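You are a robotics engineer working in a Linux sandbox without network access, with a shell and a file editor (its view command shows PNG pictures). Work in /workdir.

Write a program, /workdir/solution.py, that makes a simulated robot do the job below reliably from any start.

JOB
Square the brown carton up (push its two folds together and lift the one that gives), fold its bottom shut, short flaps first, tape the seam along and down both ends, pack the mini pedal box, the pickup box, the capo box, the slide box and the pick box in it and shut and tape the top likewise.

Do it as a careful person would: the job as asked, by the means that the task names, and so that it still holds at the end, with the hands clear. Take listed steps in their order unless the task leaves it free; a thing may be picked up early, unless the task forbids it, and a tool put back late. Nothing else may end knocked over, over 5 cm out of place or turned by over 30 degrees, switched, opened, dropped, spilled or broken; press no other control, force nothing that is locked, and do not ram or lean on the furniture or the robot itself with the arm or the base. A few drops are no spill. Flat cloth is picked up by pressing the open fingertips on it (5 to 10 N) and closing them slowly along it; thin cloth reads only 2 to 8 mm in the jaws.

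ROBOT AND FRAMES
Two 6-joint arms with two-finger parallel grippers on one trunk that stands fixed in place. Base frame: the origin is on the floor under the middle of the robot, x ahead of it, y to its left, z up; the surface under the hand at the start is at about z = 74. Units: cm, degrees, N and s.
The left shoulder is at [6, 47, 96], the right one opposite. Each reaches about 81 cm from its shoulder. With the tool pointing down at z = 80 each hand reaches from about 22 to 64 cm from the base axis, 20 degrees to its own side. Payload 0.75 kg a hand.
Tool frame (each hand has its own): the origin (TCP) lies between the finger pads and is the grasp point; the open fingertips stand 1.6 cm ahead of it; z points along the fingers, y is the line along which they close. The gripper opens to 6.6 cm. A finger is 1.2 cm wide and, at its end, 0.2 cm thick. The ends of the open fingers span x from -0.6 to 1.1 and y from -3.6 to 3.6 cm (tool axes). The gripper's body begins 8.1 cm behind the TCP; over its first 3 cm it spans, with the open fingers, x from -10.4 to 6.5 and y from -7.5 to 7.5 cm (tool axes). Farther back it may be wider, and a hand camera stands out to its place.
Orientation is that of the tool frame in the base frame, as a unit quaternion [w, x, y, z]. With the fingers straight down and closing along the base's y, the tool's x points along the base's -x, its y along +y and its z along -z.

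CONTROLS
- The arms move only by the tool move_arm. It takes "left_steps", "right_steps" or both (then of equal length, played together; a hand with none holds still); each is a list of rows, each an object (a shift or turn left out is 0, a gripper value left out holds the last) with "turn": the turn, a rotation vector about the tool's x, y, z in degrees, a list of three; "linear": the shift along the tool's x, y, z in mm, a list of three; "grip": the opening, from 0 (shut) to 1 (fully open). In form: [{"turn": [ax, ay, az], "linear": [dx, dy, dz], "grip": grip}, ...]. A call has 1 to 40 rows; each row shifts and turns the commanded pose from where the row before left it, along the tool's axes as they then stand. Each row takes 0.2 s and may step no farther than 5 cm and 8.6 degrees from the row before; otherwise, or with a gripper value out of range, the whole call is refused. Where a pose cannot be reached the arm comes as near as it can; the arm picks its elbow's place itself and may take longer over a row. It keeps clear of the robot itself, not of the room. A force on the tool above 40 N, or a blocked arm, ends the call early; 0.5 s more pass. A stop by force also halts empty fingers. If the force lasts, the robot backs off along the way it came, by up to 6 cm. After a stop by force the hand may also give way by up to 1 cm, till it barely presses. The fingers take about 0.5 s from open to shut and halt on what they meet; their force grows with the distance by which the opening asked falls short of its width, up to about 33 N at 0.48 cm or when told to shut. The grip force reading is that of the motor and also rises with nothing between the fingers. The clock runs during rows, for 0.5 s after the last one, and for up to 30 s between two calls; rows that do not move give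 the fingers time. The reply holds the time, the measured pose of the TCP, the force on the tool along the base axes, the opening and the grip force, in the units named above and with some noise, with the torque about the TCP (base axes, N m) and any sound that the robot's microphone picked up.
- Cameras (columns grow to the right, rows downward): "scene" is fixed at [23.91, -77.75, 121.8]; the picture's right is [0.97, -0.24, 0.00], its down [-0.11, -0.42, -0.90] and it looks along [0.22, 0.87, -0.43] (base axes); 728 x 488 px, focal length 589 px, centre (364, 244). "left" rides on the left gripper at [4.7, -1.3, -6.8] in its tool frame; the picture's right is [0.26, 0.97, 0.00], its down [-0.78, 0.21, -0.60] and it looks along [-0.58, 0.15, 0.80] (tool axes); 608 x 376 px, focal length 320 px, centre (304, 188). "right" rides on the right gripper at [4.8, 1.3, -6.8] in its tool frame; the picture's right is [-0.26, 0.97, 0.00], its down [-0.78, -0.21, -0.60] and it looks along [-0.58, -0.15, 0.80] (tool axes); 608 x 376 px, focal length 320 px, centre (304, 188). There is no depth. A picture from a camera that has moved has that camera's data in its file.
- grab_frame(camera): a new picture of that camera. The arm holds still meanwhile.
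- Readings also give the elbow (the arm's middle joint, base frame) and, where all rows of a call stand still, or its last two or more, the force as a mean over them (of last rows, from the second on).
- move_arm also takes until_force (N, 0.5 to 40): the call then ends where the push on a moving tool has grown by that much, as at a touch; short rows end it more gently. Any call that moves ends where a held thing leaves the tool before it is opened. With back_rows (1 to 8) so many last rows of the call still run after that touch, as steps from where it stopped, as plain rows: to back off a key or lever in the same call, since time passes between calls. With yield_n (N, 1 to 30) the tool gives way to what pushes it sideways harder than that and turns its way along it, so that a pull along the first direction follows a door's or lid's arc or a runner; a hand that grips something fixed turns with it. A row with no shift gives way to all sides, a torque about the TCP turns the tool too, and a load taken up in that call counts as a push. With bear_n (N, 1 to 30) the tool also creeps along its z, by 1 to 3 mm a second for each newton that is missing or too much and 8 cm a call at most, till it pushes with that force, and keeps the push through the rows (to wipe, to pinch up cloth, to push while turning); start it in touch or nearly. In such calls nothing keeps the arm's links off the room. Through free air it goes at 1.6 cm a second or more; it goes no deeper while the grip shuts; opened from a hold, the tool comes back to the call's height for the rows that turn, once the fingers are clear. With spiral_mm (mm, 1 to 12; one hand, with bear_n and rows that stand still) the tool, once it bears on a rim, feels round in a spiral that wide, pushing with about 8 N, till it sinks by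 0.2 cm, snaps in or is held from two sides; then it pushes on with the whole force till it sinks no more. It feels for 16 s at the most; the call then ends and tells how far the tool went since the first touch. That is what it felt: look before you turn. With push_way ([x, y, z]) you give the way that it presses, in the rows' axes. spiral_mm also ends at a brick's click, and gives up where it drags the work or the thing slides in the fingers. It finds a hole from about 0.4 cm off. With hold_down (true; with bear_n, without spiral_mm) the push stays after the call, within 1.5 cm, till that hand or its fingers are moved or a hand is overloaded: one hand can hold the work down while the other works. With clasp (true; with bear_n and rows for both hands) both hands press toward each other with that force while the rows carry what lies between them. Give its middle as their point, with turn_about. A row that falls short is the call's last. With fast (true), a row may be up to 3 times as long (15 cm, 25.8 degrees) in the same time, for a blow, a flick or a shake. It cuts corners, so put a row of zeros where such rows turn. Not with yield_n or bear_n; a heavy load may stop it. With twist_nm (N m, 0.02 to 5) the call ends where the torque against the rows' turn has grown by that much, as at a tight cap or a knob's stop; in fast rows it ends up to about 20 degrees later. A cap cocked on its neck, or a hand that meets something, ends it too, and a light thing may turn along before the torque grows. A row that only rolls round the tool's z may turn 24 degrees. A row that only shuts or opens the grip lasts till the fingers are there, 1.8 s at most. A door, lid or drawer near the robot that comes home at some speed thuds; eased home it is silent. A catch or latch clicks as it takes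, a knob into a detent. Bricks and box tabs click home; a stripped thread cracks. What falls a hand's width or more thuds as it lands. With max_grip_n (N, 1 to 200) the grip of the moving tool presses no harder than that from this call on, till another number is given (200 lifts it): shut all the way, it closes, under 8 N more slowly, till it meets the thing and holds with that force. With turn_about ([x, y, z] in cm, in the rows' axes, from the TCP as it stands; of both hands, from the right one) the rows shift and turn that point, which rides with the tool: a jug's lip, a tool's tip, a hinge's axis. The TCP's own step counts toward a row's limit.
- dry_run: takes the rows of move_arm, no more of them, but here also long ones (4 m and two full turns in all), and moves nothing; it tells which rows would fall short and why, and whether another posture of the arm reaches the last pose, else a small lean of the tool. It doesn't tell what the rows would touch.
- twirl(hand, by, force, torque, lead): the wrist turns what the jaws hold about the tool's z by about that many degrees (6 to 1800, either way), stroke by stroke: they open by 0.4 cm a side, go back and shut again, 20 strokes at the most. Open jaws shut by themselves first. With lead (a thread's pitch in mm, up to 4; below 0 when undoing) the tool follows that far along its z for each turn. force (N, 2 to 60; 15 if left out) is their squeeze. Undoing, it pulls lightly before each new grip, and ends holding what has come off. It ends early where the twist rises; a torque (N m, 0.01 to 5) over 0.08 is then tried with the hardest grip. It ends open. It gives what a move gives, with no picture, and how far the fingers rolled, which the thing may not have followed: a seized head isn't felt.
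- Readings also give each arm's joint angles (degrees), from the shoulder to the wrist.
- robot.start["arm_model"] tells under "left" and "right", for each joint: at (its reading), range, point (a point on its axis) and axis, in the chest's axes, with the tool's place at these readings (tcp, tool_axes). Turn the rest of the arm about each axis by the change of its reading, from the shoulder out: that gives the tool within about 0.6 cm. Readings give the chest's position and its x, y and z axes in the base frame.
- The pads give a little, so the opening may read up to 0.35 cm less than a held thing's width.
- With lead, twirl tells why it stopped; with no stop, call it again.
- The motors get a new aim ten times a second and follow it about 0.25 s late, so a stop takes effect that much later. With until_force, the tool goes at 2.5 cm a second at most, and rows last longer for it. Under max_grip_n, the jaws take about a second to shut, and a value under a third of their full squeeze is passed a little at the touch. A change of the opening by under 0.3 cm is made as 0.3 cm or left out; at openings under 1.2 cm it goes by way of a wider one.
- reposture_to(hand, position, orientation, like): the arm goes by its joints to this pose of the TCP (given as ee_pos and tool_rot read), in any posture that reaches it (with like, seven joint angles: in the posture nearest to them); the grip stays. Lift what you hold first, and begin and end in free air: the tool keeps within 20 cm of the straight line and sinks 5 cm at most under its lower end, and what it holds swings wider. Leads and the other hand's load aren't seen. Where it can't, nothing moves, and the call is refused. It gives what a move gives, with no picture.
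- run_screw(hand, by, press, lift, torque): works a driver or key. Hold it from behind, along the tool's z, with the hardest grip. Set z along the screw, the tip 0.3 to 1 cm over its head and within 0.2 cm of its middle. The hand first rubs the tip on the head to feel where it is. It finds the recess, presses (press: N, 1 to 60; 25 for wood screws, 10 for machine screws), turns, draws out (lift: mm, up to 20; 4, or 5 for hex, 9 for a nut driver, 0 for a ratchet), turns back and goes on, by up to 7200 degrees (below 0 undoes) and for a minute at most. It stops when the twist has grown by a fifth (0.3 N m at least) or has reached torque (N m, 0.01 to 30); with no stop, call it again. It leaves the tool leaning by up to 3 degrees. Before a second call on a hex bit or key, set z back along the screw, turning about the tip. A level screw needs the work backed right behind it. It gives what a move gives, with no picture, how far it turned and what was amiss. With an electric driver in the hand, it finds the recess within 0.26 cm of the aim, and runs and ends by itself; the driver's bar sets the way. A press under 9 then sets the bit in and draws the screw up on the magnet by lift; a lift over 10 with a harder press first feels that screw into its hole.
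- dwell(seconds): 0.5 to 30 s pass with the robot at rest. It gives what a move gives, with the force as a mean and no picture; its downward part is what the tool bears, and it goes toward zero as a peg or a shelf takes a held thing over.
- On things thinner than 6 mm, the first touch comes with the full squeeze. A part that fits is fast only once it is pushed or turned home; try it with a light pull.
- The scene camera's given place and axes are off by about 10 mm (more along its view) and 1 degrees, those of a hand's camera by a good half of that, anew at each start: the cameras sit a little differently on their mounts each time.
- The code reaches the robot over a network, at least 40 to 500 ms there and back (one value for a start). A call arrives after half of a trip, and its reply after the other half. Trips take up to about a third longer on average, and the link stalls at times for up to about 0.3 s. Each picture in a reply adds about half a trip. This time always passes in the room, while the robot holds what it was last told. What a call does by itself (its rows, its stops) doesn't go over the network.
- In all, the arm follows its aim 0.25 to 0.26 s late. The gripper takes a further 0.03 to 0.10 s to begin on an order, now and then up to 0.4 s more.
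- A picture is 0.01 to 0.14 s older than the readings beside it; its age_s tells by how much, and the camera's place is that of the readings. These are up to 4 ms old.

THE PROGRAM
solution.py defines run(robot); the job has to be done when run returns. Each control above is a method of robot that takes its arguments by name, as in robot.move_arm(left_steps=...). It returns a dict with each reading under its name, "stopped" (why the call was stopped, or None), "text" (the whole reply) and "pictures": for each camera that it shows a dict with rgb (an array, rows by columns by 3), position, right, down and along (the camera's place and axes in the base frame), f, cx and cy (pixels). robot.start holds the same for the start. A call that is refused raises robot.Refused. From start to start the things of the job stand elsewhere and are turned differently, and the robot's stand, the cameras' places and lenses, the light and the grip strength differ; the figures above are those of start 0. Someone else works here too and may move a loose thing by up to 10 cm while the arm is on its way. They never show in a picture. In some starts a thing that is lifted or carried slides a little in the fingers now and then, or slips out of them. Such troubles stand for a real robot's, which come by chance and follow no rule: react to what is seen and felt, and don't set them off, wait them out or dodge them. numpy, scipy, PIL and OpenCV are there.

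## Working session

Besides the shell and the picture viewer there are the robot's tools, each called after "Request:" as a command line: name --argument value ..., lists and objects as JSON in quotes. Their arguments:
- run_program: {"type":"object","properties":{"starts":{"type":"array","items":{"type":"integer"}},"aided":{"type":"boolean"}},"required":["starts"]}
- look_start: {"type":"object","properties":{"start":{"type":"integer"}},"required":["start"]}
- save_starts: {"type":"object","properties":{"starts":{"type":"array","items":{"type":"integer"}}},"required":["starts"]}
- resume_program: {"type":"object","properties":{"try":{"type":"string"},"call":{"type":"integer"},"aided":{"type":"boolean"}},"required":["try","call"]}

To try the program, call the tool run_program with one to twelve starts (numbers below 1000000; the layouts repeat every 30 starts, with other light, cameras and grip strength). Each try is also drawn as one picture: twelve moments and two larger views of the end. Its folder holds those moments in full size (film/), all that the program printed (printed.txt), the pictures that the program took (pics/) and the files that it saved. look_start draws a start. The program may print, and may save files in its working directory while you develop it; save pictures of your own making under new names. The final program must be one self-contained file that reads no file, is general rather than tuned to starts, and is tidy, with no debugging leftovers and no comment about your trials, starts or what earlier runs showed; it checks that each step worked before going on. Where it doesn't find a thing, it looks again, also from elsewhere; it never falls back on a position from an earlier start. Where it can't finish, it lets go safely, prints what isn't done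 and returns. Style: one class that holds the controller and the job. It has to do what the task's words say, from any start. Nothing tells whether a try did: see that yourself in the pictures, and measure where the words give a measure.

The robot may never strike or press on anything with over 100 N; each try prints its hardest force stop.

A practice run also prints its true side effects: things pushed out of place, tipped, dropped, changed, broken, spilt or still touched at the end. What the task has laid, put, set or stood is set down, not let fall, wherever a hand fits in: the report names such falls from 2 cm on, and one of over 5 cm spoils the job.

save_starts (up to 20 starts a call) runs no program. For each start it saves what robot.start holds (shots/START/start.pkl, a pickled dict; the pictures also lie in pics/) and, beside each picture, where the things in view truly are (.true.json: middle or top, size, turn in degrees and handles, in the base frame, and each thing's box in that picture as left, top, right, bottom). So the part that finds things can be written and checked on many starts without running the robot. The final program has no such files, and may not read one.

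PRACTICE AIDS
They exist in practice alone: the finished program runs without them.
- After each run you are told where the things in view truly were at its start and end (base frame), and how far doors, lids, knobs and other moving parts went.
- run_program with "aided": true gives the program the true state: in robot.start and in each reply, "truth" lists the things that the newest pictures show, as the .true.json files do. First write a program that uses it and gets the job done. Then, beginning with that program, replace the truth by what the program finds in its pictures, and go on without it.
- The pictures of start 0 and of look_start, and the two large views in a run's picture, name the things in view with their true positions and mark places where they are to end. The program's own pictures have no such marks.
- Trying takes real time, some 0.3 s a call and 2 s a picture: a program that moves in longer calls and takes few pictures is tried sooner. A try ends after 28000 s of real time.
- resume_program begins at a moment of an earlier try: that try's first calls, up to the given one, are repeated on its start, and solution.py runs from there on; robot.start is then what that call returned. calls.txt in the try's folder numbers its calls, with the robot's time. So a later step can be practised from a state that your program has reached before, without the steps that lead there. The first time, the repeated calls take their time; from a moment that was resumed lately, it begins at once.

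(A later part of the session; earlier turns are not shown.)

View /workdir/tmp/s.png

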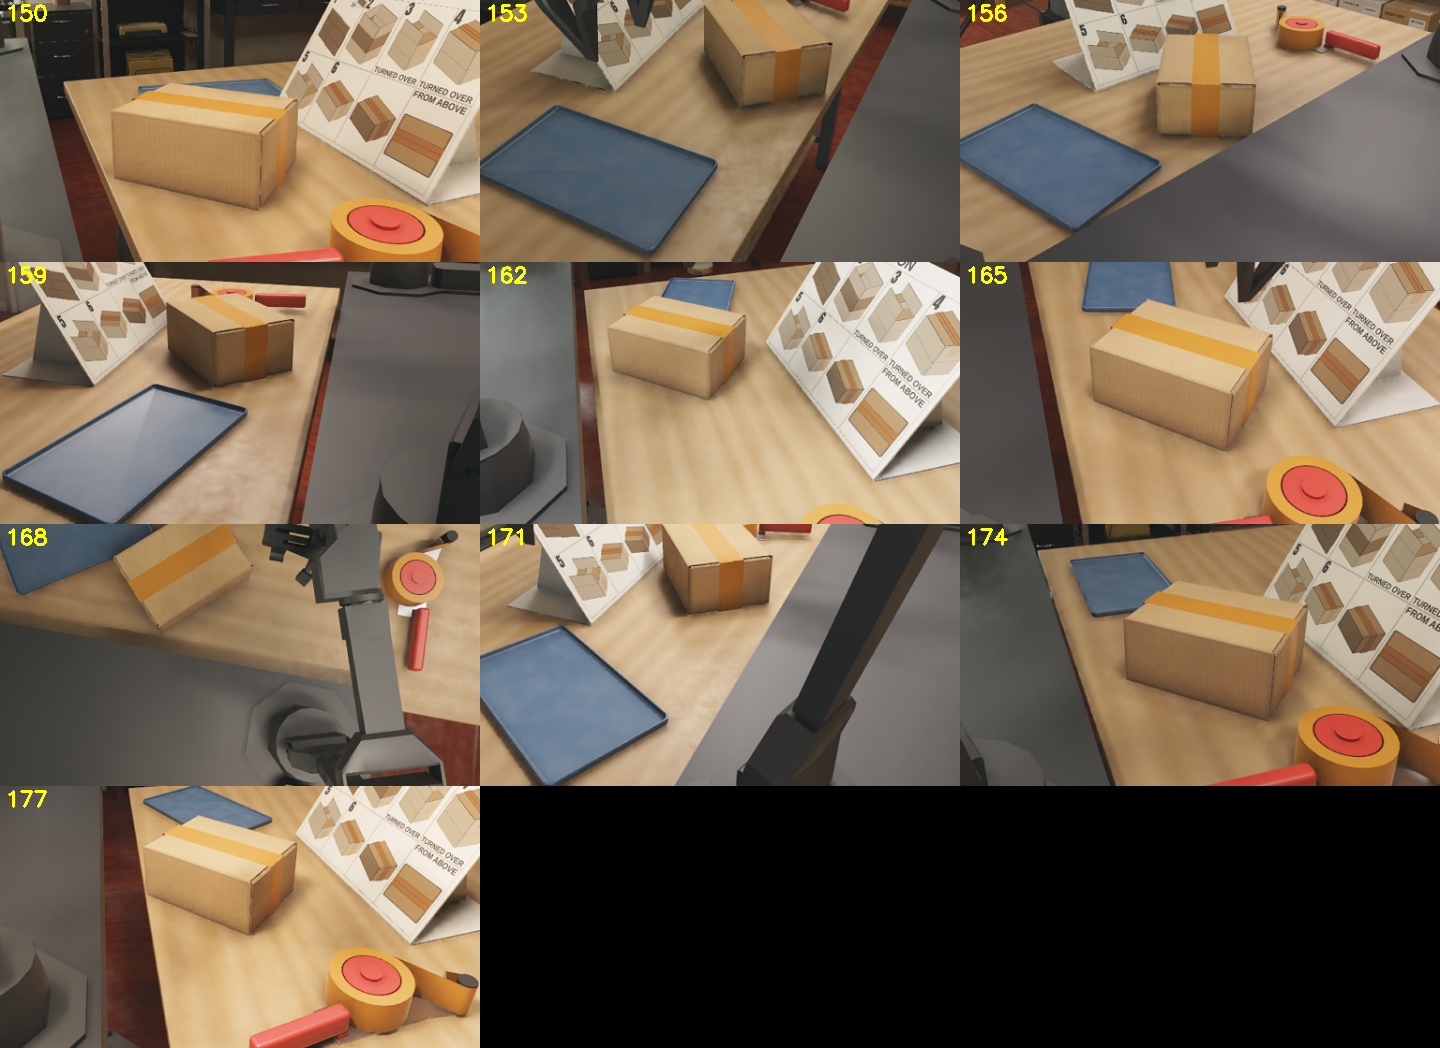

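```bash
cd /workdir && wc -l src/*.py && cat src/a_geom.py src/b_things.py | sed -n 1,520p
```

```text
   306 src/a_geom.py
   108 src/b_things.py
   212 src/c_vision.py
   310 src/c_w_fit.py
   382 src/d_control.py
   202 src/e_look.py
   157 src/f_square.py
   235 src/g_carton.py
   163 src/h_tape.py
   141 src/i_pack.py
    75 src/y_job.py
     4 src/z_run.py
  2295 total
"""Squares a flat carton, tapes its bottom, packs five boxes in it and tapes it shut.

Units are cm, degrees, N and s. A frame is a 4 x 4 matrix, given in the base frame unless
said otherwise. Most functions take stacks of frames, so that many candidate motions can
be judged at once. A solid is a list of blocks, each a frame with its three half sizes.
"""
import itertools
import re
from contextlib import suppress
from functools import cache, partial
from types import SimpleNamespace

import cv2
import numpy as np
from scipy.optimize import minimize
from scipy.spatial.transform import Rotation

HANDS = ('left', 'right')
OTHER = {'left': 'right', 'right': 'left'}
TABLE = 74.0


class Trouble(Exception):
    """A step did not work."""


class NoRoom(Trouble):
    """A step cannot be done as things stand."""


# ---------------------------------------------------------------- geometry

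def vec(*values):
    return np.array(values, float)


def norm(v):
    return np.linalg.norm(v, axis=-1)


def unit(v):
    return v / norm(v)[..., None]


def sin(degrees):
    return np.sin(np.radians(degrees))


def cos(degrees):
    return np.cos(np.radians(degrees))


def atan(y, x):
    return np.degrees(np.arctan2(y, x))


def wrap(degrees, period=360):
    return (degrees + period / 2) % period - period / 2


def grid(*ranges):
    """All combinations of the values, as columns that broadcast against a row of waypoints."""
    return [values.reshape(-1, 1).astype(float) for values in np.meshgrid(*ranges, indexing='ij')]


def shift(x=0.0, y=0.0, z=0.0):
    offset = np.stack(np.broadcast_arrays(x, y, z), -1)
    frame = np.zeros(offset.shape[:-1] + (4, 4)) + np.eye(4)
    frame[..., :3, 3] = offset
    return frame


def turn(axis, degrees):
    i, j = {'x': (1, 2), 'y': (2, 0), 'z': (0, 1)}[axis]
    frame = np.zeros(np.shape(degrees) + (4, 4)) + np.eye(4)
    frame[..., i, i] = frame[..., j, j] = cos(degrees)
    frame[..., j, i] = sin(degrees)
    frame[..., i, j] = -frame[..., j, i]
    return frame


def stand(x, y, z, yaw):
    return shift(x, y, z) @ turn('z', yaw)


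def lean(toward, degrees):
    """A tool that points down and leans its tips along the bearing `toward`.

    Its jaws close across that bearing, and its camera is on the low side.
    """
    return turn('z', toward) @ turn('y', 180 - np.asarray(degrees))


def origin(frame):
    return frame[..., :3, 3]


def yaw_of(frame):
    return atan(frame[..., 1, 0], frame[..., 0, 0])


def invert(frame):
    back = np.zeros_like(frame)
    back[..., :3, :3] = np.swapaxes(frame[..., :3, :3], -1, -2)
    back[..., :3, 3:] = -back[..., :3, :3] @ frame[..., :3, 3:]
    back[..., 3, 3] = 1
    return back


def apply(frame, points):
    return points @ np.swapaxes(frame[..., :3, :3], -1, -2) + frame[..., None, :3, 3]


def step_frame(step):
    """The frame of a shift and a rotation vector, six numbers in all."""
    frame = shift(*step[:3])
    frame[:3, :3] = Rotation.from_rotvec(step[3:], degrees=True).as_matrix()
    return frame


def step_between(a, b):
    """The shift and the rotation vector from a to b, in the axes of a."""
    change = invert(a) @ b
    return np.r_[origin(change), Rotation.from_matrix(change[:3, :3]).as_rotvec(degrees=True)]


def part_way(path, share):
    """The frame at a share of the way along a path."""
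    leg = min(int(share * (len(path) - 1)), len(path) - 2)
    return path[leg] @ step_frame(step_between(path[leg], path[leg + 1]) * (share * (len(path) - 1) - leg))


def glide(start, goal, share):
    """A level frame at a share of the way from one to another."""
    x, y, z = (start[..., k, 3] + (goal[..., k, 3] - start[..., k, 3]) * share for k in range(3))
    return stand(x, y, z, yaw_of(start) + wrap(yaw_of(goal) - yaw_of(start)) * share)


def ramp(*values, count=5):
    """Evenly spaced values from each of the given ones to the next."""
    return np.interp(np.arange((len(values) - 1) * count + 1) / count, np.arange(len(values)), values)


def join(*paths):
    """Paths, or stacks of candidate paths, one after the other."""
    paths = [path if path.ndim > 2 else path[None] for path in paths]
    stack = np.broadcast_shapes(*[path.shape[:-3] for path in paths])
    return np.concatenate([np.broadcast_to(path, stack + path.shape[-3:]) for path in paths], -3)


def block(frame, *size):
    return frame, vec(*size) / 2


def ring(frame, radius, count):
    """A circle on a frame's x-y plane, made of blocks that are mere lines."""
    return [block(frame @ turn('z', 360 * k / count) @ shift(radius * (2 + cos(180 / count)) / 3), 0, 2 * radius * sin(180 / count), 0)
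            for k in range(count)]


def moved(frame, solid):
    return [(frame @ part, half) for part, half in solid]


def distance(points, solid):
    """How far the points are from a solid; below zero inside it."""
    nearest = np.full(points.shape[:-1], 99.0)
    for frame, half in solid:
        out = np.abs(apply(invert(frame), points)) - half
        x, y, z = out[..., 0], out[..., 1], out[..., 2]
        gap = np.sqrt(np.maximum(x, 0) ** 2 + np.maximum(y, 0) ** 2 + np.maximum(z, 0) ** 2)
        nearest = np.minimum(nearest, gap + np.minimum(np.maximum(np.maximum(x, y), z), 0))
    return nearest


def outline(solid, spacing=2.5):
    """Points along the edges of a solid."""
    points = []
    for frame, half in solid:
        shares = np.array(list(itertools.product(*[np.linspace(-1, 1, int(2 * h / spacing) + 2) for h in half])))
        points.append(apply(frame, shares[(np.abs(shares) == 1).sum(1) >= 2] * half))
    return np.vstack(points)


# ---------------------------------------------------------------- the arms

SHOULDER = {'left': vec(6, 47, 96), 'right': vec(6, -47, 96)}
JOINT_SIGN = {'left': vec(-1, 1, 1, -1, 1, -1), 'right': np.ones(6)}
UPPER_ARM, FOREARM, HAND = vec(5.95, 0, 30), 30.0, 19.97
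# The wrist is kept bent one way, so that no move runs through its singular posture.
JOINT_LOW = vec(-174, -103, 3, -174, 10, -174.5)
JOINT_HIGH = vec(174, 69, 177, 174, 122, 174.5)
# In N m for each degree.
STIFFNESS = vec(2.65, 2.65, 3.5, 1.25, 1.4, 1.0)
OPEN = 6.6
# The tool's frame, seen from the middle of the fingertips.
TIPS = shift(-0.25, 0, -1.6)
TIP_CORNERS = np.array([(x, y, 0) for x in (-0.6, 0.6) for y in (-0.2, 0.2)])
PLATFORM = [block(shift(-1.5, 0, 64.8), 40, 200, 40)]

# Balls (x, y, z, radius) that fill a finger, from its face outward, and the rest of the left hand.
FINGER_BALLS = np.array(
    [(x, y, z, r) for xs, y, z, r in [((-0.2, 0.7), 0.15, 1.35, 0.25), ((-0.4, 0.75), 0.38, 0.5, 0.4),
                                      ((-0.65, 0.85), 0.67, -0.6, 0.65), ((-0.95, 0.95), 1.0, -2, 0.95),
                                      ((-1.7, 0, 1.3), 1.35, -4.2, 1.3), ((-1, 1), 1.4, -6.4, 1.35)] for x in xs])
PALM_BALLS = np.array(
    [(x, y, -9.2, 1.25) for x in (-1.8, 1.4) for y in np.linspace(-6.4, 6.4, 8)]
    + [(x, y, z, r) for x, z, r in [(-1.2, -11.7, 2.2), (-5.3, -12.4, 1.2), (-8, -12.2, 1.6), (-10.2, -11.3, 1.6)]
       for y in (-1, 1)]
    + [(4.9, -1.9, -8.6, 1.4), (4.9, -0.7, -8.6, 1.4)] + [(0, 0, z, 3.8) for z in (-15.5, -18, -20)])


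def arm_frames(hand, q):
    """The frames of the elbow and of the tool at these joint angles."""
    q = np.moveaxis(q, -1, 0)
    elbow = stand(*SHOULDER[hand], q[0]) @ turn('y', q[1]) @ shift(*UPPER_ARM) @ turn('y', q[2])
    return elbow, elbow @ stand(0, 0, FOREARM, q[3]) @ turn('y', q[4]) @ stand(0, 0, HAND, q[5])


def forward(hand, q):
    return arm_frames(hand, q)[1]


def wrist_of(tool):
    return origin(tool) - tool[..., :3, 2] * HAND


def inverse(hand, tool):
    """The joint angles for a frame of the tool; those of a stretched arm where it is out of reach."""
    x, y, z = np.moveaxis(wrist_of(tool) - SHOULDER[hand], -1, 0)
    out, upper, crank = np.hypot(x, y), norm(UPPER_ARM), atan(UPPER_ARM[0], UPPER_ARM[2])
    bend = np.degrees(np.arccos(np.clip((out ** 2 + z ** 2 - upper ** 2 - FOREARM ** 2) / (2 * upper * FOREARM), -1, 1)))
    base, lift = atan(y, x), atan(out, z) - atan(FOREARM * sin(bend), upper + FOREARM * cos(bend)) - crank
    m = turn('y', -lift - bend - crank) @ turn('z', -base) @ tool
    return np.stack([base, lift, bend + crank, atan(m[..., 1, 2], m[..., 0, 2]),
                     atan(np.hypot(m[..., 0, 2], m[..., 1, 2]), m[..., 2, 2]), atan(m[..., 2, 1], -m[..., 2, 0])], -1)


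def lag(q, drive):
    """How far the soft joints stay behind their aims: through friction against the way they are driven, and by sagging."""
    forearm = sin(q[1] + q[2])
    load = sin(q[1] + 11) + 0.67 * forearm
    return drive * vec(0.14, 0.53 + 0.43 * abs(load), 0.43, 0.15, 0.25, 0.15) - vec(0, 1.13 * load, 0.42 * forearm, 0, 0, 0)


def pressing(hand, tools, points, forces):
    """The frames to aim at so that the soft arm, held at `tools`, pushes with `forces` at the frames `points`."""
    q = inverse(hand, tools)
    nudged = forward(hand, q[..., None, :] + np.eye(6)) @ (invert(tools) @ points)[..., None, :, :]
    torques = ((origin(nudged) - origin(points)[..., None, :]) * forces[..., None, :]).sum(-1) * np.degrees(0.01)
    return forward(hand, q + torques / STIFFNESS)


def pressed(hand, tools, forces):
    """The same for a push with the fingertips."""
    return pressing(hand, tools, tools @ invert(TIPS), forces)


def slack(hand, paths):
    """How far paths stay from the limits of the arm, in cm; five degrees count as one."""
    q = inverse(hand, paths)
    limits = np.minimum(q - JOINT_LOW, JOINT_HIGH - q).min(-1) / 5
    reach = 60.4 - norm(wrist_of(paths) - SHOULDER[hand])
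    jumps = np.abs(np.diff(q, axis=-2)).max((-1, -2), initial=0) > 150
    # The housing on the back of the hand can meet the forearm.
    toward_arm = -0.76 * sin(q[..., 4]) * cos(q[..., 5]) - 0.65 * cos(q[..., 4])
    housing = 13.4 * np.sqrt(1 - np.clip(toward_arm, 0, 1) ** 2) - 6
    return np.minimum(np.minimum(limits, reach), housing).min(-1) - 20 * jumps


def hand_balls(hand, opening):
    """The balls of a hand in the tool's frame. Those of the fingertips come first."""
    finger = FINGER_BALLS + vec(0, opening / 2, 0, 0)
    fingers = np.stack([finger, finger * vec(1, -1, 1, 1)], 1).reshape(-1, 4)
    return np.vstack([fingers, PALM_BALLS * vec(1, 1 if hand == 'left' else -1, 1, 1)])


def arm_balls(hand, q, balls):
    """The centres and radii of the balls of a hand, and of more balls along its arm."""
    elbow, tool = arm_frames(hand, q)
    elbow, shares = origin(elbow)[..., None, :], np.linspace(0, 1, 7)[:-1, None]
    links = [elbow + (end - elbow) * shares for end in (wrist_of(tool)[..., None, :], SHOULDER[hand])]
    return np.concatenate([apply(tool, balls[:, :3])] + links, -2), np.r_[balls[:, 3], [3.8] * 6, [4.5] * 6]


def read_tool(hand, reading):
    w, x, y, z = reading[hand + '_tool_rot']
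    frame = shift(*reading[hand + '_ee_pos'])
    frame[:3, :3] = Rotation.from_quat([x, y, z, w]).as_matrix()
    return frame


def read_joints(hand, reading):
    return vec(*reading[hand + '_joint angles'])[[0, 1, 3, 4, 5, 6]] * JOINT_SIGN[hand]


def read_camera(picture):
    u, _, vt = np.linalg.svd(np.column_stack([picture['right'], picture['down'], picture['along']]))
    frame = shift(*picture['position'])
    frame[:3, :3] = u @ vt
    return frame


# Where each arm waits, clear of the work.
REST = {hand: inverse(hand, shift(34, 38 * side, 108) @ lean(0, 0)) for hand, side in zip(HANDS, (1, -1))}


# ---------------------------------------------------------------- the things

# Each box's size, its colour, and its spot in the carton: along, across and above the floor.
BOXES = {
    'pickup box': SimpleNamespace(size=vec(9.2, 4.6, 3.2), colour=(175, 22, 0.3), spot=(6, -2.2, 0)),
    'slide box': SimpleNamespace(size=vec(7, 3.2, 3.2), colour=(3, 10, 0.52), spot=(-6, -2.4, 0)),
    'mini pedal box': SimpleNamespace(size=vec(10.2, 5.2, 4.4), colour=(24, 10, 0.66), spot=(-0.35, -1.9, 0)),
    'capo box': SimpleNamespace(size=vec(8, 3.8, 2.4), colour=(277, 25, 0.24), spot=(0, -1.9, 4.4)),
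    'pick box': SimpleNamespace(size=vec(5.8, 3.6, 2), colour=(50, 9, 0.58), spot=(0, -1.9, 6.8))}
TRAY_FLOOR, TRAY_BLUE = TABLE + 0.4, (212, 25, 0.2)
TRAY = [block(shift(0, 0, 0.2), 32, 19, 0.4)] + [
    part for side in (1, -1) for part in (block(shift(15.7 * side, 0, 0.6), 0.6, 19, 1.2),
                                          block(shift(0, 9.2 * side, 0.6), 32, 0.6, 1.2))]
# The leaflet, from the middle of its foot: the sheet that leans back, the space under it, and the sheet's edges.
SHEET = turn('y', -60) @ shift(15.2)
LEAFLET = [block(SHEET @ shift(0, 0, -4), 31.4, 43, 8), block(shift(13, 0, 5), 12, 43, 10)]
LEAFLET_EDGES = [block(SHEET, 30.4, 42, 0)]

# The tape gun lies on its side: x runs from the handle to the roller, and the roll is on the side of y.
GUN_MIDDLE = TABLE + 2.9
GUN_HANDLE = [block(shift(-9, -1.6, 0), 12.8, 2.2, 3.2)]
GUN_HEAD = [block(stand(3.4, 0.9, 0, yaw), 10.6, 4.4, 5.8) for yaw in (0, 45, 90, 135)] + [
    block(shift(11.5, -3.8, 0), 7.2, 4.8, 5.8)]
ROLLER, ROLLER_RADIUS = shift(14, -5.05, 0), 1.2
# What the pictures show of it: the edges of the handle, the roll, its hub and the roller; and where it is red.
GUN_EDGES = ([block(shift(-9.05, -1.65, 0), 12.7, 2.1, 3)] + ring(shift(3.4, 0.9, 2.4), 5.4, 28)
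             + ring(shift(3.4, 0.9, 2.4), 3.8, 20) + ring(ROLLER @ shift(0, 0, 2.5), ROLLER_RADIUS, 8))
GUN_RED, RED = GUN_HANDLE + [block(stand(3.4, 0.9, 0, yaw), 6.8, 3, 1) for yaw in (0, 45, 90, 135)], (2, 13, 0.25)
# Lifted by its handle, the gun turns in the fingers till the handle meets the hand.
GUN_DROOP = 56
# At this opening the gun is prying the fingers apart, and more push would only twist it.
PRIED = 2.305

# The carton's frame lies in the middle of its tube, with x along the long walls and z toward the
# upper flaps. The walls count counterclockwise from the long one on the side of -y.
CARD, FLAP = 0.36, 8.1
HALF_LENGTH, HALF_WIDTH = 11.0, 8.0
WALL_WIDTH, HINGE_HEIGHT = (2 * HALF_LENGTH, 2 * HALF_WIDTH) * 2, (5.05, 4.7) * 2
TOP = HINGE_HEIGHT[0] + CARD / 2
ON_FLAPS, ON_BOTTOM = TABLE + HINGE_HEIGHT[0] + FLAP, TABLE + TOP
# From this shear on, the walls no longer lie locked on each other.
AJAR = 8
# The x, y and yaw that are best for taping, for tipping over and for packing.
TAPING, TIPPING, PACKING = (37, -14, -40), (37, -16, -84), (36, -26, 12)
# The roller's way over the carton, in outline: along the seam, above it, and the gun's pitch.
SEAM = np.array([(20, 0, 100), (14.5, -5.5, 102), (12, 3, 102), (3, 3, 92), (-5, 3, 65), (-12.5, 3.5, 36), (-15.5, -2.3, 33),
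                 (-15.2, -7.4, 30), (-17, -7, 62), (-19.3, 4.7, 65)])


def box_solid(name):
    return [block(np.eye(4), *BOXES[name].size)]


def gun_grip(slant, skew=0):
    """The tool's frame on the gun's handle."""
    return shift(-5, -1.6, 0.3) @ lean(skew, slant) @ turn('z', 180)


# How the gun comes to sit in the fingers once it is lifted.
USUAL_GRIP = shift(-0.6, -0.15, -0.55) @ gun_grip(GUN_DROOP - 1.5)


def seam_tools(carton_frame, gun_in_hand, along, above, pitch):
    """The tool's frames that bring the roller to places along the seam, reckoned from the shut flaps' face."""
    roller = carton_frame @ shift(along, 0, TOP + above) @ turn('y', pitch) @ turn('x', 90)
    return roller @ invert(ROLLER) @ invert(gun_in_hand)


def new_carton(frame, shear=90.0, upper=(0, 0, 0, 0), lower=(0, 0, 0, 0)):
    """A carton whose walls meet at the angle `shear`, with its flaps folded in by the given angles."""
    return SimpleNamespace(frame=frame, shear=shear, upper=list(upper), lower=list(lower))


def changed(thing, **changes):
    return SimpleNamespace(**{**vars(thing), **changes})


def lying_carton(ground, shear):
    """The carton on its front wall, whose middle is the origin of `ground`."""
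    return new_carton(ground @ turn('x', 90) @ shift(HALF_WIDTH * cos(shear), CARD + HALF_WIDTH * sin(shear)), shear)


def ground_of(carton):
    return carton.frame @ invert(lying_carton(np.eye(4), carton.shear).frame)


def wall_frame(carton, k):
    """The middle of a wall, with y pointing inward."""
    across = shift(HALF_LENGTH) @ turn('z', carton.shear) if k % 2 else shift(
        -HALF_WIDTH * cos(carton.shear), -HALF_WIDTH * sin(carton.shear))
    return carton.frame @ turn('z', 180 * (k // 2)) @ across @ shift(0, -CARD / 2)


def flap_frame(carton, k, angle, lower=False):
    """The hinge of a flap, with z along the flap and y to its inner side."""
    return wall_frame(carton, k) @ turn('y', 180 * lower) @ shift(0, 0, HINGE_HEIGHT[k]) @ turn('x', -np.asarray(angle))


def flap_block(carton, k, angle, lower=False):
    return block(flap_frame(carton, k, angle, lower) @ shift(0, 0, FLAP / 2), WALL_WIDTH[k] - 0.6, CARD, FLAP)


def carton_solid(carton, without=()):
    """The walls and the flaps, but for the upper flaps that are named."""
    return ([block(wall_frame(carton, k), WALL_WIDTH[k], CARD, 2 * HINGE_HEIGHT[k]) for k in range(4)]
            + [flap_block(carton, k, carton.lower[k], True) for k in range(4)]
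            + [flap_block(carton, k, carton.upper[k]) for k in range(4) if k not in without])
```

```bash
cd /workdir && cat src/e_look.py
```

```text
    # ------------------------------------------------------------ looking

    def calibrate(self):
        """Surveys the table, and finds the errors of the arms' readings from what the pictures have in common."""
        shots = []
        for pair in SURVEY:
            self.travel({hand: vec(*q) for hand, q in zip(HANDS, pair)}, rest=1)
            shots += [self.picture(hand) for hand in HANDS]
        found = [features(shot) for shot in shots]
        for rough, blur in ((True, 20), (False, 2)):
            errors, points, counts = adjust_bundle(shots, self.errors, *feature_tracks(shots, found, rough), blur)
            for hand in HANDS:
                self.aim[hand] = self.aim[hand] + (errors[hand] - self.errors[hand])[:6]
            self.errors = errors
            for shot in shots:
                self.place_shot(shot)
        return shots, points

    def survey(self):
        """Finds everything on the table, searching outward from the middle of the area where it may be."""
        shots, points = self.calibrate()
        away, yaw = grid(np.arange(0, 1, 0.005), np.arange(-2, 2.1, 0.5))
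        self.table = SimpleNamespace(near=table_edge(shots, stand(15 + 20 * away, -15, TABLE, yaw)[:, 0], 90)[0],
                                     right=table_edge(shots, stand(45, 55 * away - 100, TABLE, 90 + yaw)[:, 0], 36)[1])
        self.leaflet = find_leaflet(shots, points)
        self.carton = lying_carton(stand(38, -16, TABLE, -90), 2)
        self.carton = self.search('the carton', partial(self.find_carton, reach=24, swing=32), self.carton.frame, shots)
        self.gun = stand(42, -55, GUN_MIDDLE, 0)
        self.look_at_gun(shots)
        middle = shift(46, 20, TABLE)
        with suppress(Trouble):
            self.tray = self.search('the tray', partial(find_tray, guess=middle), middle, shots, ('left',))
        for name, kind in BOXES.items():
            self.boxes[name] = middle @ shift(0, 0, TRAY_FLOOR - TABLE + kind.size[2] / 2)
            self.look_at_box(name, shots)

    def look_at(self, place, hands, span=40, slants=(25, 40), faces=None, unlike=()):
        """Pictures of a place, from poses near to where the hands are.

        `faces` gives for each hand the normal of a face that it is to see; `unlike` are pictures not to take again.
        """
        moves = {}
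        for hand in hands:
            def pose(bearing, slant, roll, reach, mount=self.mount[hand]):
                camera = shift(*place) @ lean(bearing, slant) @ turn('z', roll) @ turn('x', -7) @ shift(0, 0, -reach)
                return camera @ invert(mount)

            choices = grid(range(0, 360, 20), slants, range(0, 360, 30), (span, 1.2 * span))
            tools = pose(*choices)
            eyes = origin(tools @ self.mount[hand])
            cost = norm(inverse(hand, tools) - self.aim[hand]) / 200 + choices[3] / span
            cost += sum(np.maximum(1 - norm(eyes - origin(shot.camera)) / 20, 0) for shot in unlike)
            cost += 2 * (1 - unit(eyes - place) @ faces[hand]) if faces else 0
            moves[hand] = Move(pose, choices, (), OPEN, cost)
        poses = self.plan('look', moves)
        self.travel({hand: poses[hand]()[0] for hand in hands}, dict.fromkeys(hands, OPEN), rest=1)
        return [self.picture(hand) for hand in hands]

    def search(self, what, find, guess, shots=(), first=HANDS, **view):
        """What `find` makes of the pictures at hand, or of new ones: of a guessed place, and then of the whole table."""
        found = find(shots) if shots else None
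        shots, free = [], [hand for hand in HANDS if hand != self.holder]
        looks = [(origin(guess), [hand for hand in first if hand in free])] + [
            (place, [hand]) for place in (origin(guess), vec(38, -18, TABLE), vec(42, 12, TABLE), vec(42, -50, TABLE)) for hand in free]
        for place, hands in looks:
            if found is not None:
                break
            with suppress(NoRoom):
                shots = shots + self.look_at(place, hands, unlike=shots, **view)
                found = find(shots)
        if found is None:
            raise Trouble(f'{what} is not to be found')
        return found

    def carton_guesses(self, reach, swing):
        """What may have become of the carton, the likeliest first, with how far to search about each."""
        carton = self.carton
        yield carton, reach, swing
        shut = 90 in (carton.lower[0], carton.upper[0])
        if lying(carton) and not shut:
            for shear in (2, 30, 60, 90):
                yield lying_carton(ground_of(carton), shear), reach, swing
        x, y, _ = origin(carton.frame)
        ends = dict(upper=[0] * 4, lower=[90] * 4) if shut and not self.packed else dict(upper=carton.upper, lower=carton.lower)
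        yield new_carton(stand(x, y, ON_BOTTOM if shut else ON_FLAPS, 0), **ends), 20, 90
        yield changed(lying_carton(stand(x, y, TABLE, -90), 90), **ends), 20, 90
        if shut and not self.packed:
            yield new_carton(stand(x, y, ON_FLAPS, -30), upper=[90] * 4), 20, 90

    def find_carton(self, shots, reach=12, swing=24):
        around = self.around('carton', *self.packed)
        for guess, *extent in self.carton_guesses(reach, swing):
            carton = fit_carton(shots, guess, around, *extent)
            self.note('carton', carton, shots)
            if likeness(shots, carton_solid(carton), around) > 0.2:
                return carton
        return None

    def look_at_carton(self):
        self.place_carton(self.search('the carton', self.find_carton, self.carton.frame))

    def place_carton(self, carton):
        """Takes note of the carton's new state; the packed boxes have gone along with it."""
        for name in self.packed:
            self.boxes[name] = carton.frame @ invert(self.carton.frame) @ self.boxes[name]
        self.carton = carton

    def confirm(self, what, frame, agrees):
        """Stops if a glance does not agree with a thing's place, unless a good look has just settled that very doubt."""
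        doubted = self.doubted.pop(what, None)
        if not agrees and (doubted is None or norm(origin(doubted) - origin(frame)) > 0.7):
            self.doubted[what] = frame
            raise Trouble(f'{what} seems to have moved')

    def check_carton(self, shots):
        """Sees that pictures from close by agree with the carton's place."""
        shots = [halved(shot) for shot in shots]
        around = self.around('carton') + (moved(self.tool(self.holder), self.load.solid) if self.load else [])
        pivot = origin(ground_of(self.carton) if lying(self.carton) else self.carton.frame)
        steps = [vec(0, 0, 0)] + likely_shifts(shots, carton_solid(self.carton), around, pivot, 11, 8)
        found = [fit_walls(shots, self.carton, around, step) for step in steps]
        borne, shown = np.array([agreement(shots, carton_solid(carton), around) for carton in found]).T
        away = np.array([norm(origin(carton.frame) - origin(self.carton.frame)) > 1.3 for carton in found])
        self.note('check', borne, shown, away * 1)
        self.confirm('the carton', self.carton.frame,
                     shown[0] < 150 or (borne * ~away).max() > max(0.1 * shown[0], 0.7 * (borne * away).max()))

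    def look_at_tape(self, end):
        """Sees whether the tape runs up one end, along the seam and down the other end.

        Glare can hide the tape; so each further pass of the gun excuses one place that still looks bare.
        """
        shots = []
        self.look_at_gun()
        for _ in range(3):
            along, up = self.carton.frame[:3, 0], vec(0, 0, 1)
            shots += self.look_at(origin(self.carton.frame) + 3 * up, HANDS, slants=(30, 42, 54), unlike=shots,
                                  faces={'left': unit(up - along), 'right': unit(up + along)})
            self.place_carton(self.search('the carton', self.find_carton, self.carton.frame, shots))
            cells = taped_cells(shots, self.carton)
            self.note('cells', ''.join('. #'[int(cell) + 1] for cell in cells) + '|')
            if cells.min() > 0:
                break
        self.carton = self.with_flaps((0, 2), 90 if (cells[2:-2] > 0).sum() > 3 else 53)
        if (cells < 0).sum() < self.passes:
            self.taped.add(end)
            self.passes = 0

    def look_at_gun(self, shots=()):
        def find(shots):
            return find_gun(shots, self.gun, 45, self.around('gun', 'handle'))

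        self.gun = self.search('the tape gun', find, self.gun, shots, ('right',), span=36, slants=(10, 25))
        self.note('gun')

    def look_at_held_gun(self):
        """Shows the gun to the left camera, to find how it sits in the fingers."""
        def show(x, y, z, bearing, pitch):
            return stand(x, y, z, bearing) @ turn('y', pitch) @ invert(self.gun_in_hand)

        choices = grid((38, 44), (-30, -38), (103, 110), (0, 20, 40), (10, 30))
        show = self.plan('show the tape gun', {'right': Move(show, choices, (), 2.2, choices[2] / 20 - choices[1] / 40)})['right']
        self.travel({'right': show()[0]}, rest=1)
        gun, shots = self.tool('right') @ self.gun_in_hand, [self.picture('right')]
        for _ in range(3):
            shots += self.look_at(origin(gun @ shift(4)), ('left',), 32, (25, 40, 55), {'left': gun[:3, :3] @ vec(0, 0.6, 0.8)}, shots)
            grip = find_grip(shots, self.tool('right'))
            if grip is not None:
                self.carry_gun(invert(grip))
                self.note('grip', shots)
                return
        raise Trouble('the tape gun does not sit well in the fingers')

    def find_box(self, shots, name, reach):
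        """A box within reach of where it was: on the tray, on the table or in the carton."""
        around, height = self.around(name, 'tray'), BOXES[name].size[2] / 2
        around.append(block(shift(self.table.near - 10, 0, TABLE), 21, 300, 6))
        frame = find_box(shots, name, self.boxes[name], reach, around)
        if frame is None:
            frame = find_box(shots, name, shift(0, 0, TRAY_FLOOR + height - self.boxes[name][2, 3]) @ self.boxes[name], reach, around)
        if frame is None:
            return None
        drop = np.arange(0, frame[2, 3] + 1 - TABLE, 0.02)
        under = self.around(name, *[other for other in BOXES if name not in self.packed or other not in self.packed])
        floor = frame[2, 3] + 0.6 - drop[np.argmax(distance(origin(shift(0, 0, 0.6 - drop) @ frame), under) < 0)]
        return fit_level(shots, box_solid(name), shift(0, 0, floor + height - frame[2, 3]) @ frame, around)

    def look_at_box(self, name, shots=()):
        first = ('left' if self.boxes[name][1, 3] > -8 else 'right',)
        self.boxes[name] = self.search(f'the {name}', partial(self.find_box, name=name, reach=55), self.boxes[name],
                                       shots, first, span=34, slants=(0, 12, 25))
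        self.note('box', name)

    def check_box(self, name, shots):
        """Finds a box exactly, in pictures from close by."""
        frame = self.find_box(shots, name, 10)
        self.note('close', name, frame)
        there = frame is not None and norm(step_between(self.boxes[name], frame) / (1, 1, 1, 6, 6, 6)) < 2.5
        self.confirm(f'the {name}', self.boxes[name], there)
        if there:
            self.boxes[name] = frame
```

```bash
cd /workdir && cat src/g_carton.py src/y_job.py src/z_run.py
```

```text
    # ------------------------------------------------------------ standing it up and closing it

    def room_for(self, frames, points, *skip):
        """How far a thing, given by points in its frame, keeps from the rest along each of its paths."""
        return distance(apply(frames, points), self.around('table', *skip)).min((-1, -2))

    def footing(self, frames):
        """How freely and how fully the carton stands on the table along each of these paths."""
        foot = np.unique(outline([block(shift(0, 0, TABLE + 0.6 - frames[0, 0, 2, 3]), 22.8, 16.8, 0)], 1.2), axis=0)
        return np.minimum(self.room_for(frames, foot, 'carton', *self.packed) - 1,
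                          apply(frames, foot)[..., 0].min((1, 2)) - self.table.near + 3)

    @staticmethod
    def handiness(frames):
        """How well the left hand reaches the flaps of the carton at each of these places."""
        return (73.5 - norm((origin(frames) - SHOULDER['left'])[:, -1, :2])) / 2

    def taping_room(self, frames):
        """The room for the right arm and the gun along the seam of the carton at each of these places."""
        gun_in_hand = invert(USUAL_GRIP)
        tools, head = seam_tools(frames[:, -1:], gun_in_hand, *SEAM.T), outline(moved(gun_in_hand, GUN_HEAD), 6)
        return np.minimum.reduce([slack('right', tools), distance(apply(tools, head), PLATFORM).min((1, 2)) + 1.5,
                                  self.room_for(tools, head, 'carton', 'platform', 'gun', 'handle', *self.packed)])

    def homing_room(self, frames):
        """The room that the packed carton, at each of these places, leaves for putting the gun back."""
        if not self.packed:
            return np.full(len(frames), AMPLE)
        points = apply(self.gun_home, outline(GUN_HEAD + GUN_HANDLE))
        return distance(apply(invert(frames[:, -1]), points), [block(np.eye(4), 23, 17, 30)]).min(-1) - 1

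    def novelty(self, frames):
        """How far the carton, at each of these places, is from where it has proved too cramped."""
        ends = vec(-1, 1)[:, None] * vec(HALF_LENGTH, 0, 0)
        return np.min([norm(apply(frames[:, -1], ends) - apply(frame, ends)).max(-1) / 2 for frame in self.cramped], 0)

    def best_place(self, paths, wish, margins, cost=0.0):
        """Which of the carton's paths best keeps the margins and ends near the wished x, y and yaw."""
        x, y, yaw = paths[:, -1, 0, 3], paths[:, -1, 1, 3], yaw_of(paths[:, -1])
        cost, best = np.ravel(cost) + np.hypot(x - wish[0], (y - wish[1]) / 1.5) + np.abs(yaw - wish[2]) / 5, (-np.inf,)
        for batch in np.array_split(np.argsort(cost), 30):
            if 15 - cost[batch[0]] > best[0]:
                room = np.minimum.reduce([margin(paths[batch]) for margin in (self.footing, *margins)])
                best = max(best, *zip(10 * np.minimum(room, 1.5) - cost[batch], batch))
        return best[1]

    def choose_place(self, height, wish, *margins):
        x, y, yaw = grid(range(-9, 9), np.arange(-13.5, 8, 1.5), range(-30, 16, 5))
        places = stand(wish[0] + x, wish[1] + y, height, wish[2] + yaw)
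        return places[self.best_place(places, wish, margins), 0]

    def closing_place(self, height):
        """Where both hands reach the flaps, and the gun has room along the seam."""
        return self.choose_place(height, TAPING, self.taping_room, self.handiness, self.homing_room)

    def stand_up(self, goal):
        """Takes the lying carton by its uppermost near flap, and stands it on its other end."""
        start, carton = self.carton.frame, self.carton
        heading, points = yaw_of(start), outline(carton_solid(changed(carton, frame=np.eye(4))))

        def carried(half_turns, lift, share):
            tilt, moving = 90 * np.clip(1.1 - share / 0.6, 0, 1), np.clip((share - 0.1) / 0.8, 0, 1)
            height = (goal[2, 3] - TABLE) * cos(tilt) + (start[2, 3] - TABLE) * sin(tilt)
            x, y = (start[k, 3] + (goal[k, 3] - start[k, 3]) * moving for k in (0, 1))
            yaw = heading + (yaw_of(goal) + 180 * half_turns - heading) * np.clip((share - 0.2) / 0.7, 0, 1)
            return stand(x, y, TABLE + height + lift * np.minimum(1, 10 * np.minimum(share, 1 - share)), yaw) @ turn('x', tilt)

        def pinch(half_turns, lift, along, skew, pitch, roll, share, back=0):
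            flap = flap_frame(changed(carton, frame=carried(half_turns, lift, share)), 2, -pitch * np.clip(1 - 4 * share, 0, 1))
            return flap @ shift(along, 0, FLAP - 2.3) @ turn('y', 180 + skew) @ turn('z', roll) @ shift(0, 0, -back)

        choices = grid((-1, 0, 1), (3, 10), (-5, 0, 5), range(-50, 51, 20), (0, 7, 14), (0, 180))
        half_turns, lift, along, skew, pitch, _ = choices
        shares = np.linspace(0, 1, 11)
        tight = np.clip(1.5 - self.room_for(carried(half_turns, lift, shares[1:-1]), points, 'carton'), 0, 9)[:, None]
        cost = 2 * tight + lift / 30 + np.abs(along) / 8 + np.abs(skew) / 100 + pitch / 14 + np.abs(half_turns) / 5
        move = Move(pinch, choices, (np.r_[0, shares, 1], np.r_[7, 0 * shares, 7]), 4, cost)
        self.park('left')
        pinch = self.plan('stand the carton up', {'right': move}, skip=('carton',))['right']
        self.begin({'right': pinch}, 4, 0, 7)
        self.take_hold('right', 'the flap', [CARD], pinch(0))
        self.carton = changed(carton, frame=goal)
        self.follow({'right': pinch(np.linspace(0, 1, 41))}, step=1.8, rest=2)
        self.note('stood', self.width('right'))
        self.grip(right=4)
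        self.follow({'right': pinch(1, 8)}, step=2, free=True)

    @staticmethod
    def clasp_moves(way, place, tilts, rolls):
        """Both hands' ways to clasp the carton's ends at a place on them, and to take it along a way.

        The way gives the carton's frames for shares of it. Only fingertips that meet the card
        squarely hold on it, so the hands tilt as little as they can.
        """
        def clasp(end, first, last, roll, share, gap=0, up=0):
            tilt = first + (last - first) * np.minimum(1.4 * share, 1)
            tips = shift(0, *place) @ turn('z', end) @ shift(HALF_LENGTH + CARD + 0.6 * sin(tilt) + gap)
            return shift(0, 0, up) @ way(share) @ tips @ lean(180, 90 - tilt) @ turn('z', roll * cos(end)) @ TIPS

        first, last, _ = choices = grid(tilts, tilts, rolls)
        shares = np.linspace(0, 1, 13)
        course = np.r_[0, shares, 1], np.r_[2.5, 0 * shares, 2.5], np.r_[5, 0 * shares, 5]
        cost = (first + last) / 100 + 2 * (np.maximum(first, last) > 5)
        return {hand: Move(partial(clasp, end), choices, course, 5.8, cost) for hand, end in zip(HANDS, (180, 0))}

    def clasp_carton(self, purpose, way, moves, force):
        def squeezed(shares):
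            return {hand: pressed(hand, tools, push * way(shares)[..., :3, 0])
                    for (hand, tools), push in zip(at(poses, shares).items(), (force, -force))}

        poses = self.plan(purpose, moves, skip=('carton', *self.packed))
        self.begin(poses, 5.8, 0, 2.5, 5)
        self.follow(at(poses, 0, vec(2.5, 0.5)), step=1.5)
        self.follow(squeezed(vec(0)), step=0.5, rest=1)
        self.note('clasped')
        self.follow(squeezed(np.linspace(0, 0.5, 16)), step=1.5)
        self.note('half')
        self.follow(squeezed(np.linspace(0.5, 1, 16)), step=1.5, rest=1)
        self.note('carried')
        self.follow(at(poses, 1, vec(0.5, 2.5, 2.5), vec(0, 0, 5)), free=True)

    def shunt_carton(self, wish, *margins):
        """Slides the standing carton toward a wished place.

        Slanting fingertips slip sideways on card; so it goes mostly lengthwise, and turns only a little at a time.
        """
        start = self.carton.frame

        def way(first, turned, second, aside, share):
            a, b, c = (np.clip(3 * share - k, 0, 1) for k in range(3))
            return start @ shift(first * a) @ turn('z', turned * b) @ shift(second * c, aside * c)

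        first, _, second, aside = choices = grid(range(-10, 11, 2), range(-28, 29, 2), range(-10, 11, 2), (-2.5, 0, 2.5))
        cost = (np.abs(first) + np.abs(second)) / 6 + np.abs(aside) / 1.5
        best = self.best_place(way(*choices, vec(1, 1.5, 2, 3) / 3), wish, margins, cost)
        way = partial(way, *[column[best, 0] for column in choices])
        self.clasp_carton('move the carton', way, self.clasp_moves(way, (0, 2.5), (0, 3, 25, 35, 45, 55, 62), (0, 180)), 7)
        self.place_carton(changed(self.carton, frame=way(1.0)))

    def tip_over(self):
        """Lays the carton on its far wall."""
        start = self.carton.frame

        def way(ground, share):
            tilt = np.interp(share, (0.1, 0.9), (0, 90))
            height = (ON_FLAPS - TABLE) * cos(tilt) + (HALF_WIDTH + CARD) * sin(tilt) + np.interp(share, (0, 0.1, 0.9, 1), (0, 2, 2, 0))
            return glide(start @ shift(0, 0, TABLE - start[2, 3]), ground, tilt / 90) @ shift(0, 0, height) @ turn('x', -tilt)

        def moves(ground):
            return self.clasp_moves(partial(way, ground), (-4, 0), (0, 3), range(-60, 1, 15))

        ground = max(stand(38, vec(-14, -17, -20, -23), TABLE, -90),
                     key=lambda ground: self.weigh(moves(ground), skip=('carton',)).score + ground[1, 3] / 20)
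        self.clasp_carton('tip the carton over', partial(way, ground), moves(ground), 10)
        self.carton = changed(lying_carton(ground, 90), lower=[90] * 4)

    def turn_over(self):
        """Does what is next to bring the taped end down: lining the carton up, tipping it, or standing it up."""
        if lying(self.carton):
            self.stand_up(self.packing_place())
        else:
            try:
                self.tip_over()
            except NoRoom:
                self.shunt_carton(TIPPING, lambda paths: 1.5 - np.abs(yaw_of(paths[:, -1]) - TIPPING[2]) / 8)

    def flap_tip(self, k, angle, reach, out, up, along=0):
        """A level frame where fingertips meet an upper flap's outer face, with x toward that face.

        While the flap is steep, they meet its edge with their tapered sides.
        """
        carton = changed(self.carton, shear=90)
        tip = origin(flap_frame(carton, k, angle) @ shift(along * (1 - k // 2 * 2), -0.4, reach))
        early = (FLAP - reach) * np.maximum(0.3 * cos(angle) - sin(angle), 0)
        return stand(tip[..., 0], tip[..., 1], tip[..., 2] + up, yaw_of(wall_frame(carton, k)) + 90) @ shift(-early - out)

    def with_flaps(self, walls, angles):
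        """The carton with some of its upper flaps at an angle, or going through several."""
        return changed(self.carton, upper=[angles if k in walls else a for k, a in enumerate(self.carton.upper)])

    def fold_short_flaps(self):
        """Pushes both short flaps in together, and so far down that they come to rest about level."""
        first = min(self.carton.upper[1::2])

        def push(k, tilt, slant, more, roll, angle, out=0, up=0):
            tip = self.flap_tip(k, angle, np.interp(angle, (60, 120, 150), (6, 4.5, 3.5)), out, up)
            return tip @ turn('x', tilt) @ lean(0, slant + more * np.interp(angle, (90, 135), (1, 0))) @ turn('z', roll) @ TIPS

        tilt, slant, more, roll = choices = grid((-18, -9, 0, 9, 18), (3, 8, 13, 17, 22), (0, 18), (-90, 0, 90, 180))
        # Leaning farther, the finger's tapered side would meet the crease.
        cost = 9 * (slant > np.select([roll == 0, roll == 180], [22, 17], 13)) + np.abs(tilt) / 40 + slant / 60
        course = np.maximum(vec(0, 0, 0, 50, 95, 142), first), vec(2.5, 2.5, 0, 0, 0, 0), vec(6, 0, 0, 0, 0, 0)
        moves = {hand: Move(partial(push, k), choices, course, 0, cost) for hand, k in zip(HANDS, (3, 1))}
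        poses = self.plan('fold the short flaps', moves, touch=('carton',), skip=self.packed,
                          carton=carton_solid(self.with_flaps((1, 3), course[0])))
        self.begin(poses, 0, first, 2.5, 6)
        self.follow(at(poses, first, vec(2.5, 0)), step=1.5)
        self.follow(at(poses, ramp(first, 165, count=20)), step=1)
        self.wait(10)
        self.note('shorts')
        self.follow(at(poses, ramp(165, 60, count=7)), step=1.5)
        self.follow(at(poses, 60, 2, 6), step=2.5, free=True)
        self.carton = changed(self.with_flaps((1, 3), 84), shear=90)

    def fold_long_flaps(self):
        """Pushes both long flaps shut together, and holds them till their creases have set."""
        first = min(self.carton.upper[::2])

        def push(k, along, bearing, slant, roll, angle, out=0, up=0):
            return self.flap_tip(k, angle, 6.2, out, up, along) @ lean(bearing, slant) @ turn('z', roll) @ TIPS

        bearing, slant, roll = choices = grid(range(-140, 141, 20), (12, 22, 32, 44, 54), (-90, 0, 90, 180))
        course = np.maximum(vec(0, 0, 0, 45, 90), first), vec(1.2, 1.2, 0, 0, 0), vec(5, 0, 0, 0, 0)
        cost = np.abs(bearing) / 300 + np.maximum(15 - slant * cos(bearing), 0) / 15 + (roll % 180) / 300
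        variants = [{hand: Move(partial(push, k, along), choices, course, 0, cost - along / 40) for hand, k in zip(HANDS, (2, 0))}
                    for along in (0, -4, -7.5)]
        poses = self.plan('fold the long flaps', *variants, touch=('carton',), skip=self.packed,
                          carton=carton_solid(self.with_flaps((0, 2), course[0])))
        self.begin(poses, 0, first, 1.2, 5)
        self.follow(at(poses, first, vec(1.2, 0)), step=1.5)
        # The long flaps wedge on the corners of the short ones, which give way only slowly.
        for angle in range(int(first) + 15, 66, 8):
            self.follow(at(poses, angle), step=0.8, rest=1)
            for _ in range(5):
                if sum(self.behind(hand) for hand in HANDS) < 2.4:
                    break
                self.wait(2)
            self.note('half', angle)
        self.follow({hand: join(poses[hand](ramp(66, 88)), pressed(hand, tools, vec(0, 0, -13))) for hand, tools in at(poses, 92).items()}, step=1)
        self.wait(10)
        self.note('bent')
        self.follow(at(poses, ramp(88, 35)), step=1.5)
        self.follow(at(poses, 35, 1, 5), step=2.5, free=True)
        self.carton = self.with_flaps((0, 2), 53)

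    # ------------------------------------------------------------ the job

    def withdraw(self):
        """Puts back or lets go what a hand holds, and takes both hands clear."""
        for hand in reversed(HANDS):
            with suppress(Trouble):
                if hand == self.holder and not self.load:
                    self.grip(**{hand: min(self.width(hand) + 2.5, OPEN)})
                self.back_off(hand)
        with suppress(Trouble):
            if self.load:
                self.load.put_back()
        with suppress(Trouble):
            self.park(*HANDS)

    def within_reach(self, action):
        """Works on the carton's upper end; where there is no room for that, moves the carton instead."""
        try:
            action()
        except NoRoom as trouble:
            print(f'Moving the carton, as {trouble}.')
            self.withdraw()
            self.cramped.append(self.carton.frame)
            self.shunt_carton(TAPING, self.taping_room, self.handiness, self.homing_room, self.novelty)

    def sealing(self, end):
        return [(f'fold the short {end} flaps', lambda: min(self.carton.upper[1::2]) > 74,
                 partial(self.within_reach, self.fold_short_flaps), self.look_at_carton),
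                (f'fold the long {end} flaps', lambda: min(self.carton.upper[::2]) > 42,
                 partial(self.within_reach, self.fold_long_flaps), self.look_at_carton),
                (f'tape the {end}', lambda: end in self.taped, partial(self.within_reach, self.tape), partial(self.look_at_tape, end))]

    def steps(self):
        """For each step of the job: its aim, whether that is reached, what to do for it, and how to see the outcome."""
        return [('square the carton up', lambda: self.carton.shear > 72, self.square_up, self.look_at_carton),
                ('stand the carton up', lambda: not lying(self.carton),
                 lambda: self.stand_up(self.closing_place(ON_FLAPS)), self.look_at_carton),
                *self.sealing('bottom'),
                ('turn the carton over', lambda: self.carton.lower[0] == 90 and not lying(self.carton), self.turn_over, self.look_at_carton),
                *[(f'pack the {name}', lambda name=name: name in self.packed, partial(self.pack, name), partial(self.look_at_box, name))
                  for name in BOXES],
                ('raise the long flap again', lambda: self.carton.upper[0] > -12,
                 lambda: self.work_flap(self.closing_place(ON_BOTTOM), 46, 0, 3), self.look_at_carton),
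                *self.sealing('top'),
                ('put the tape gun back', self.gun_is_home, lambda: self.drag_gun(self.gun_home), self.look_at_gun)]

    def attempt(self, aim, reached, action, look):
        """Acts and looks in turn, till the aim is reached."""
        self.setbacks, looks = 0, []
        for _ in range(TRIES):
            try:
                for each in looks:
                    each()
                if reached():
                    return
                action()
                looks = [look]
            except Trouble as trouble:
                print(f'While trying to {aim}: {trouble}.')
                self.setbacks, looks = self.setbacks + 1, dict.fromkeys([self.look_at_carton, look])
                self.withdraw()
        raise Trouble(f'all tries to {aim} were in vain')

    def do_job(self):
        steps = self.steps()
        try:
            self.survey()
            while steps:
                self.attempt(*steps[0])
                steps.pop(0)
            print('The carton is packed and taped shut.')
        except (Trouble, self.robot.Refused, ValueError, IndexError) as trouble:
            print(f'Giving up, as {trouble}. Not done:', '; '.join(step[0] for step in steps))
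        self.withdraw()


def run(robot):
    CartonPacker(robot).do_job()
```

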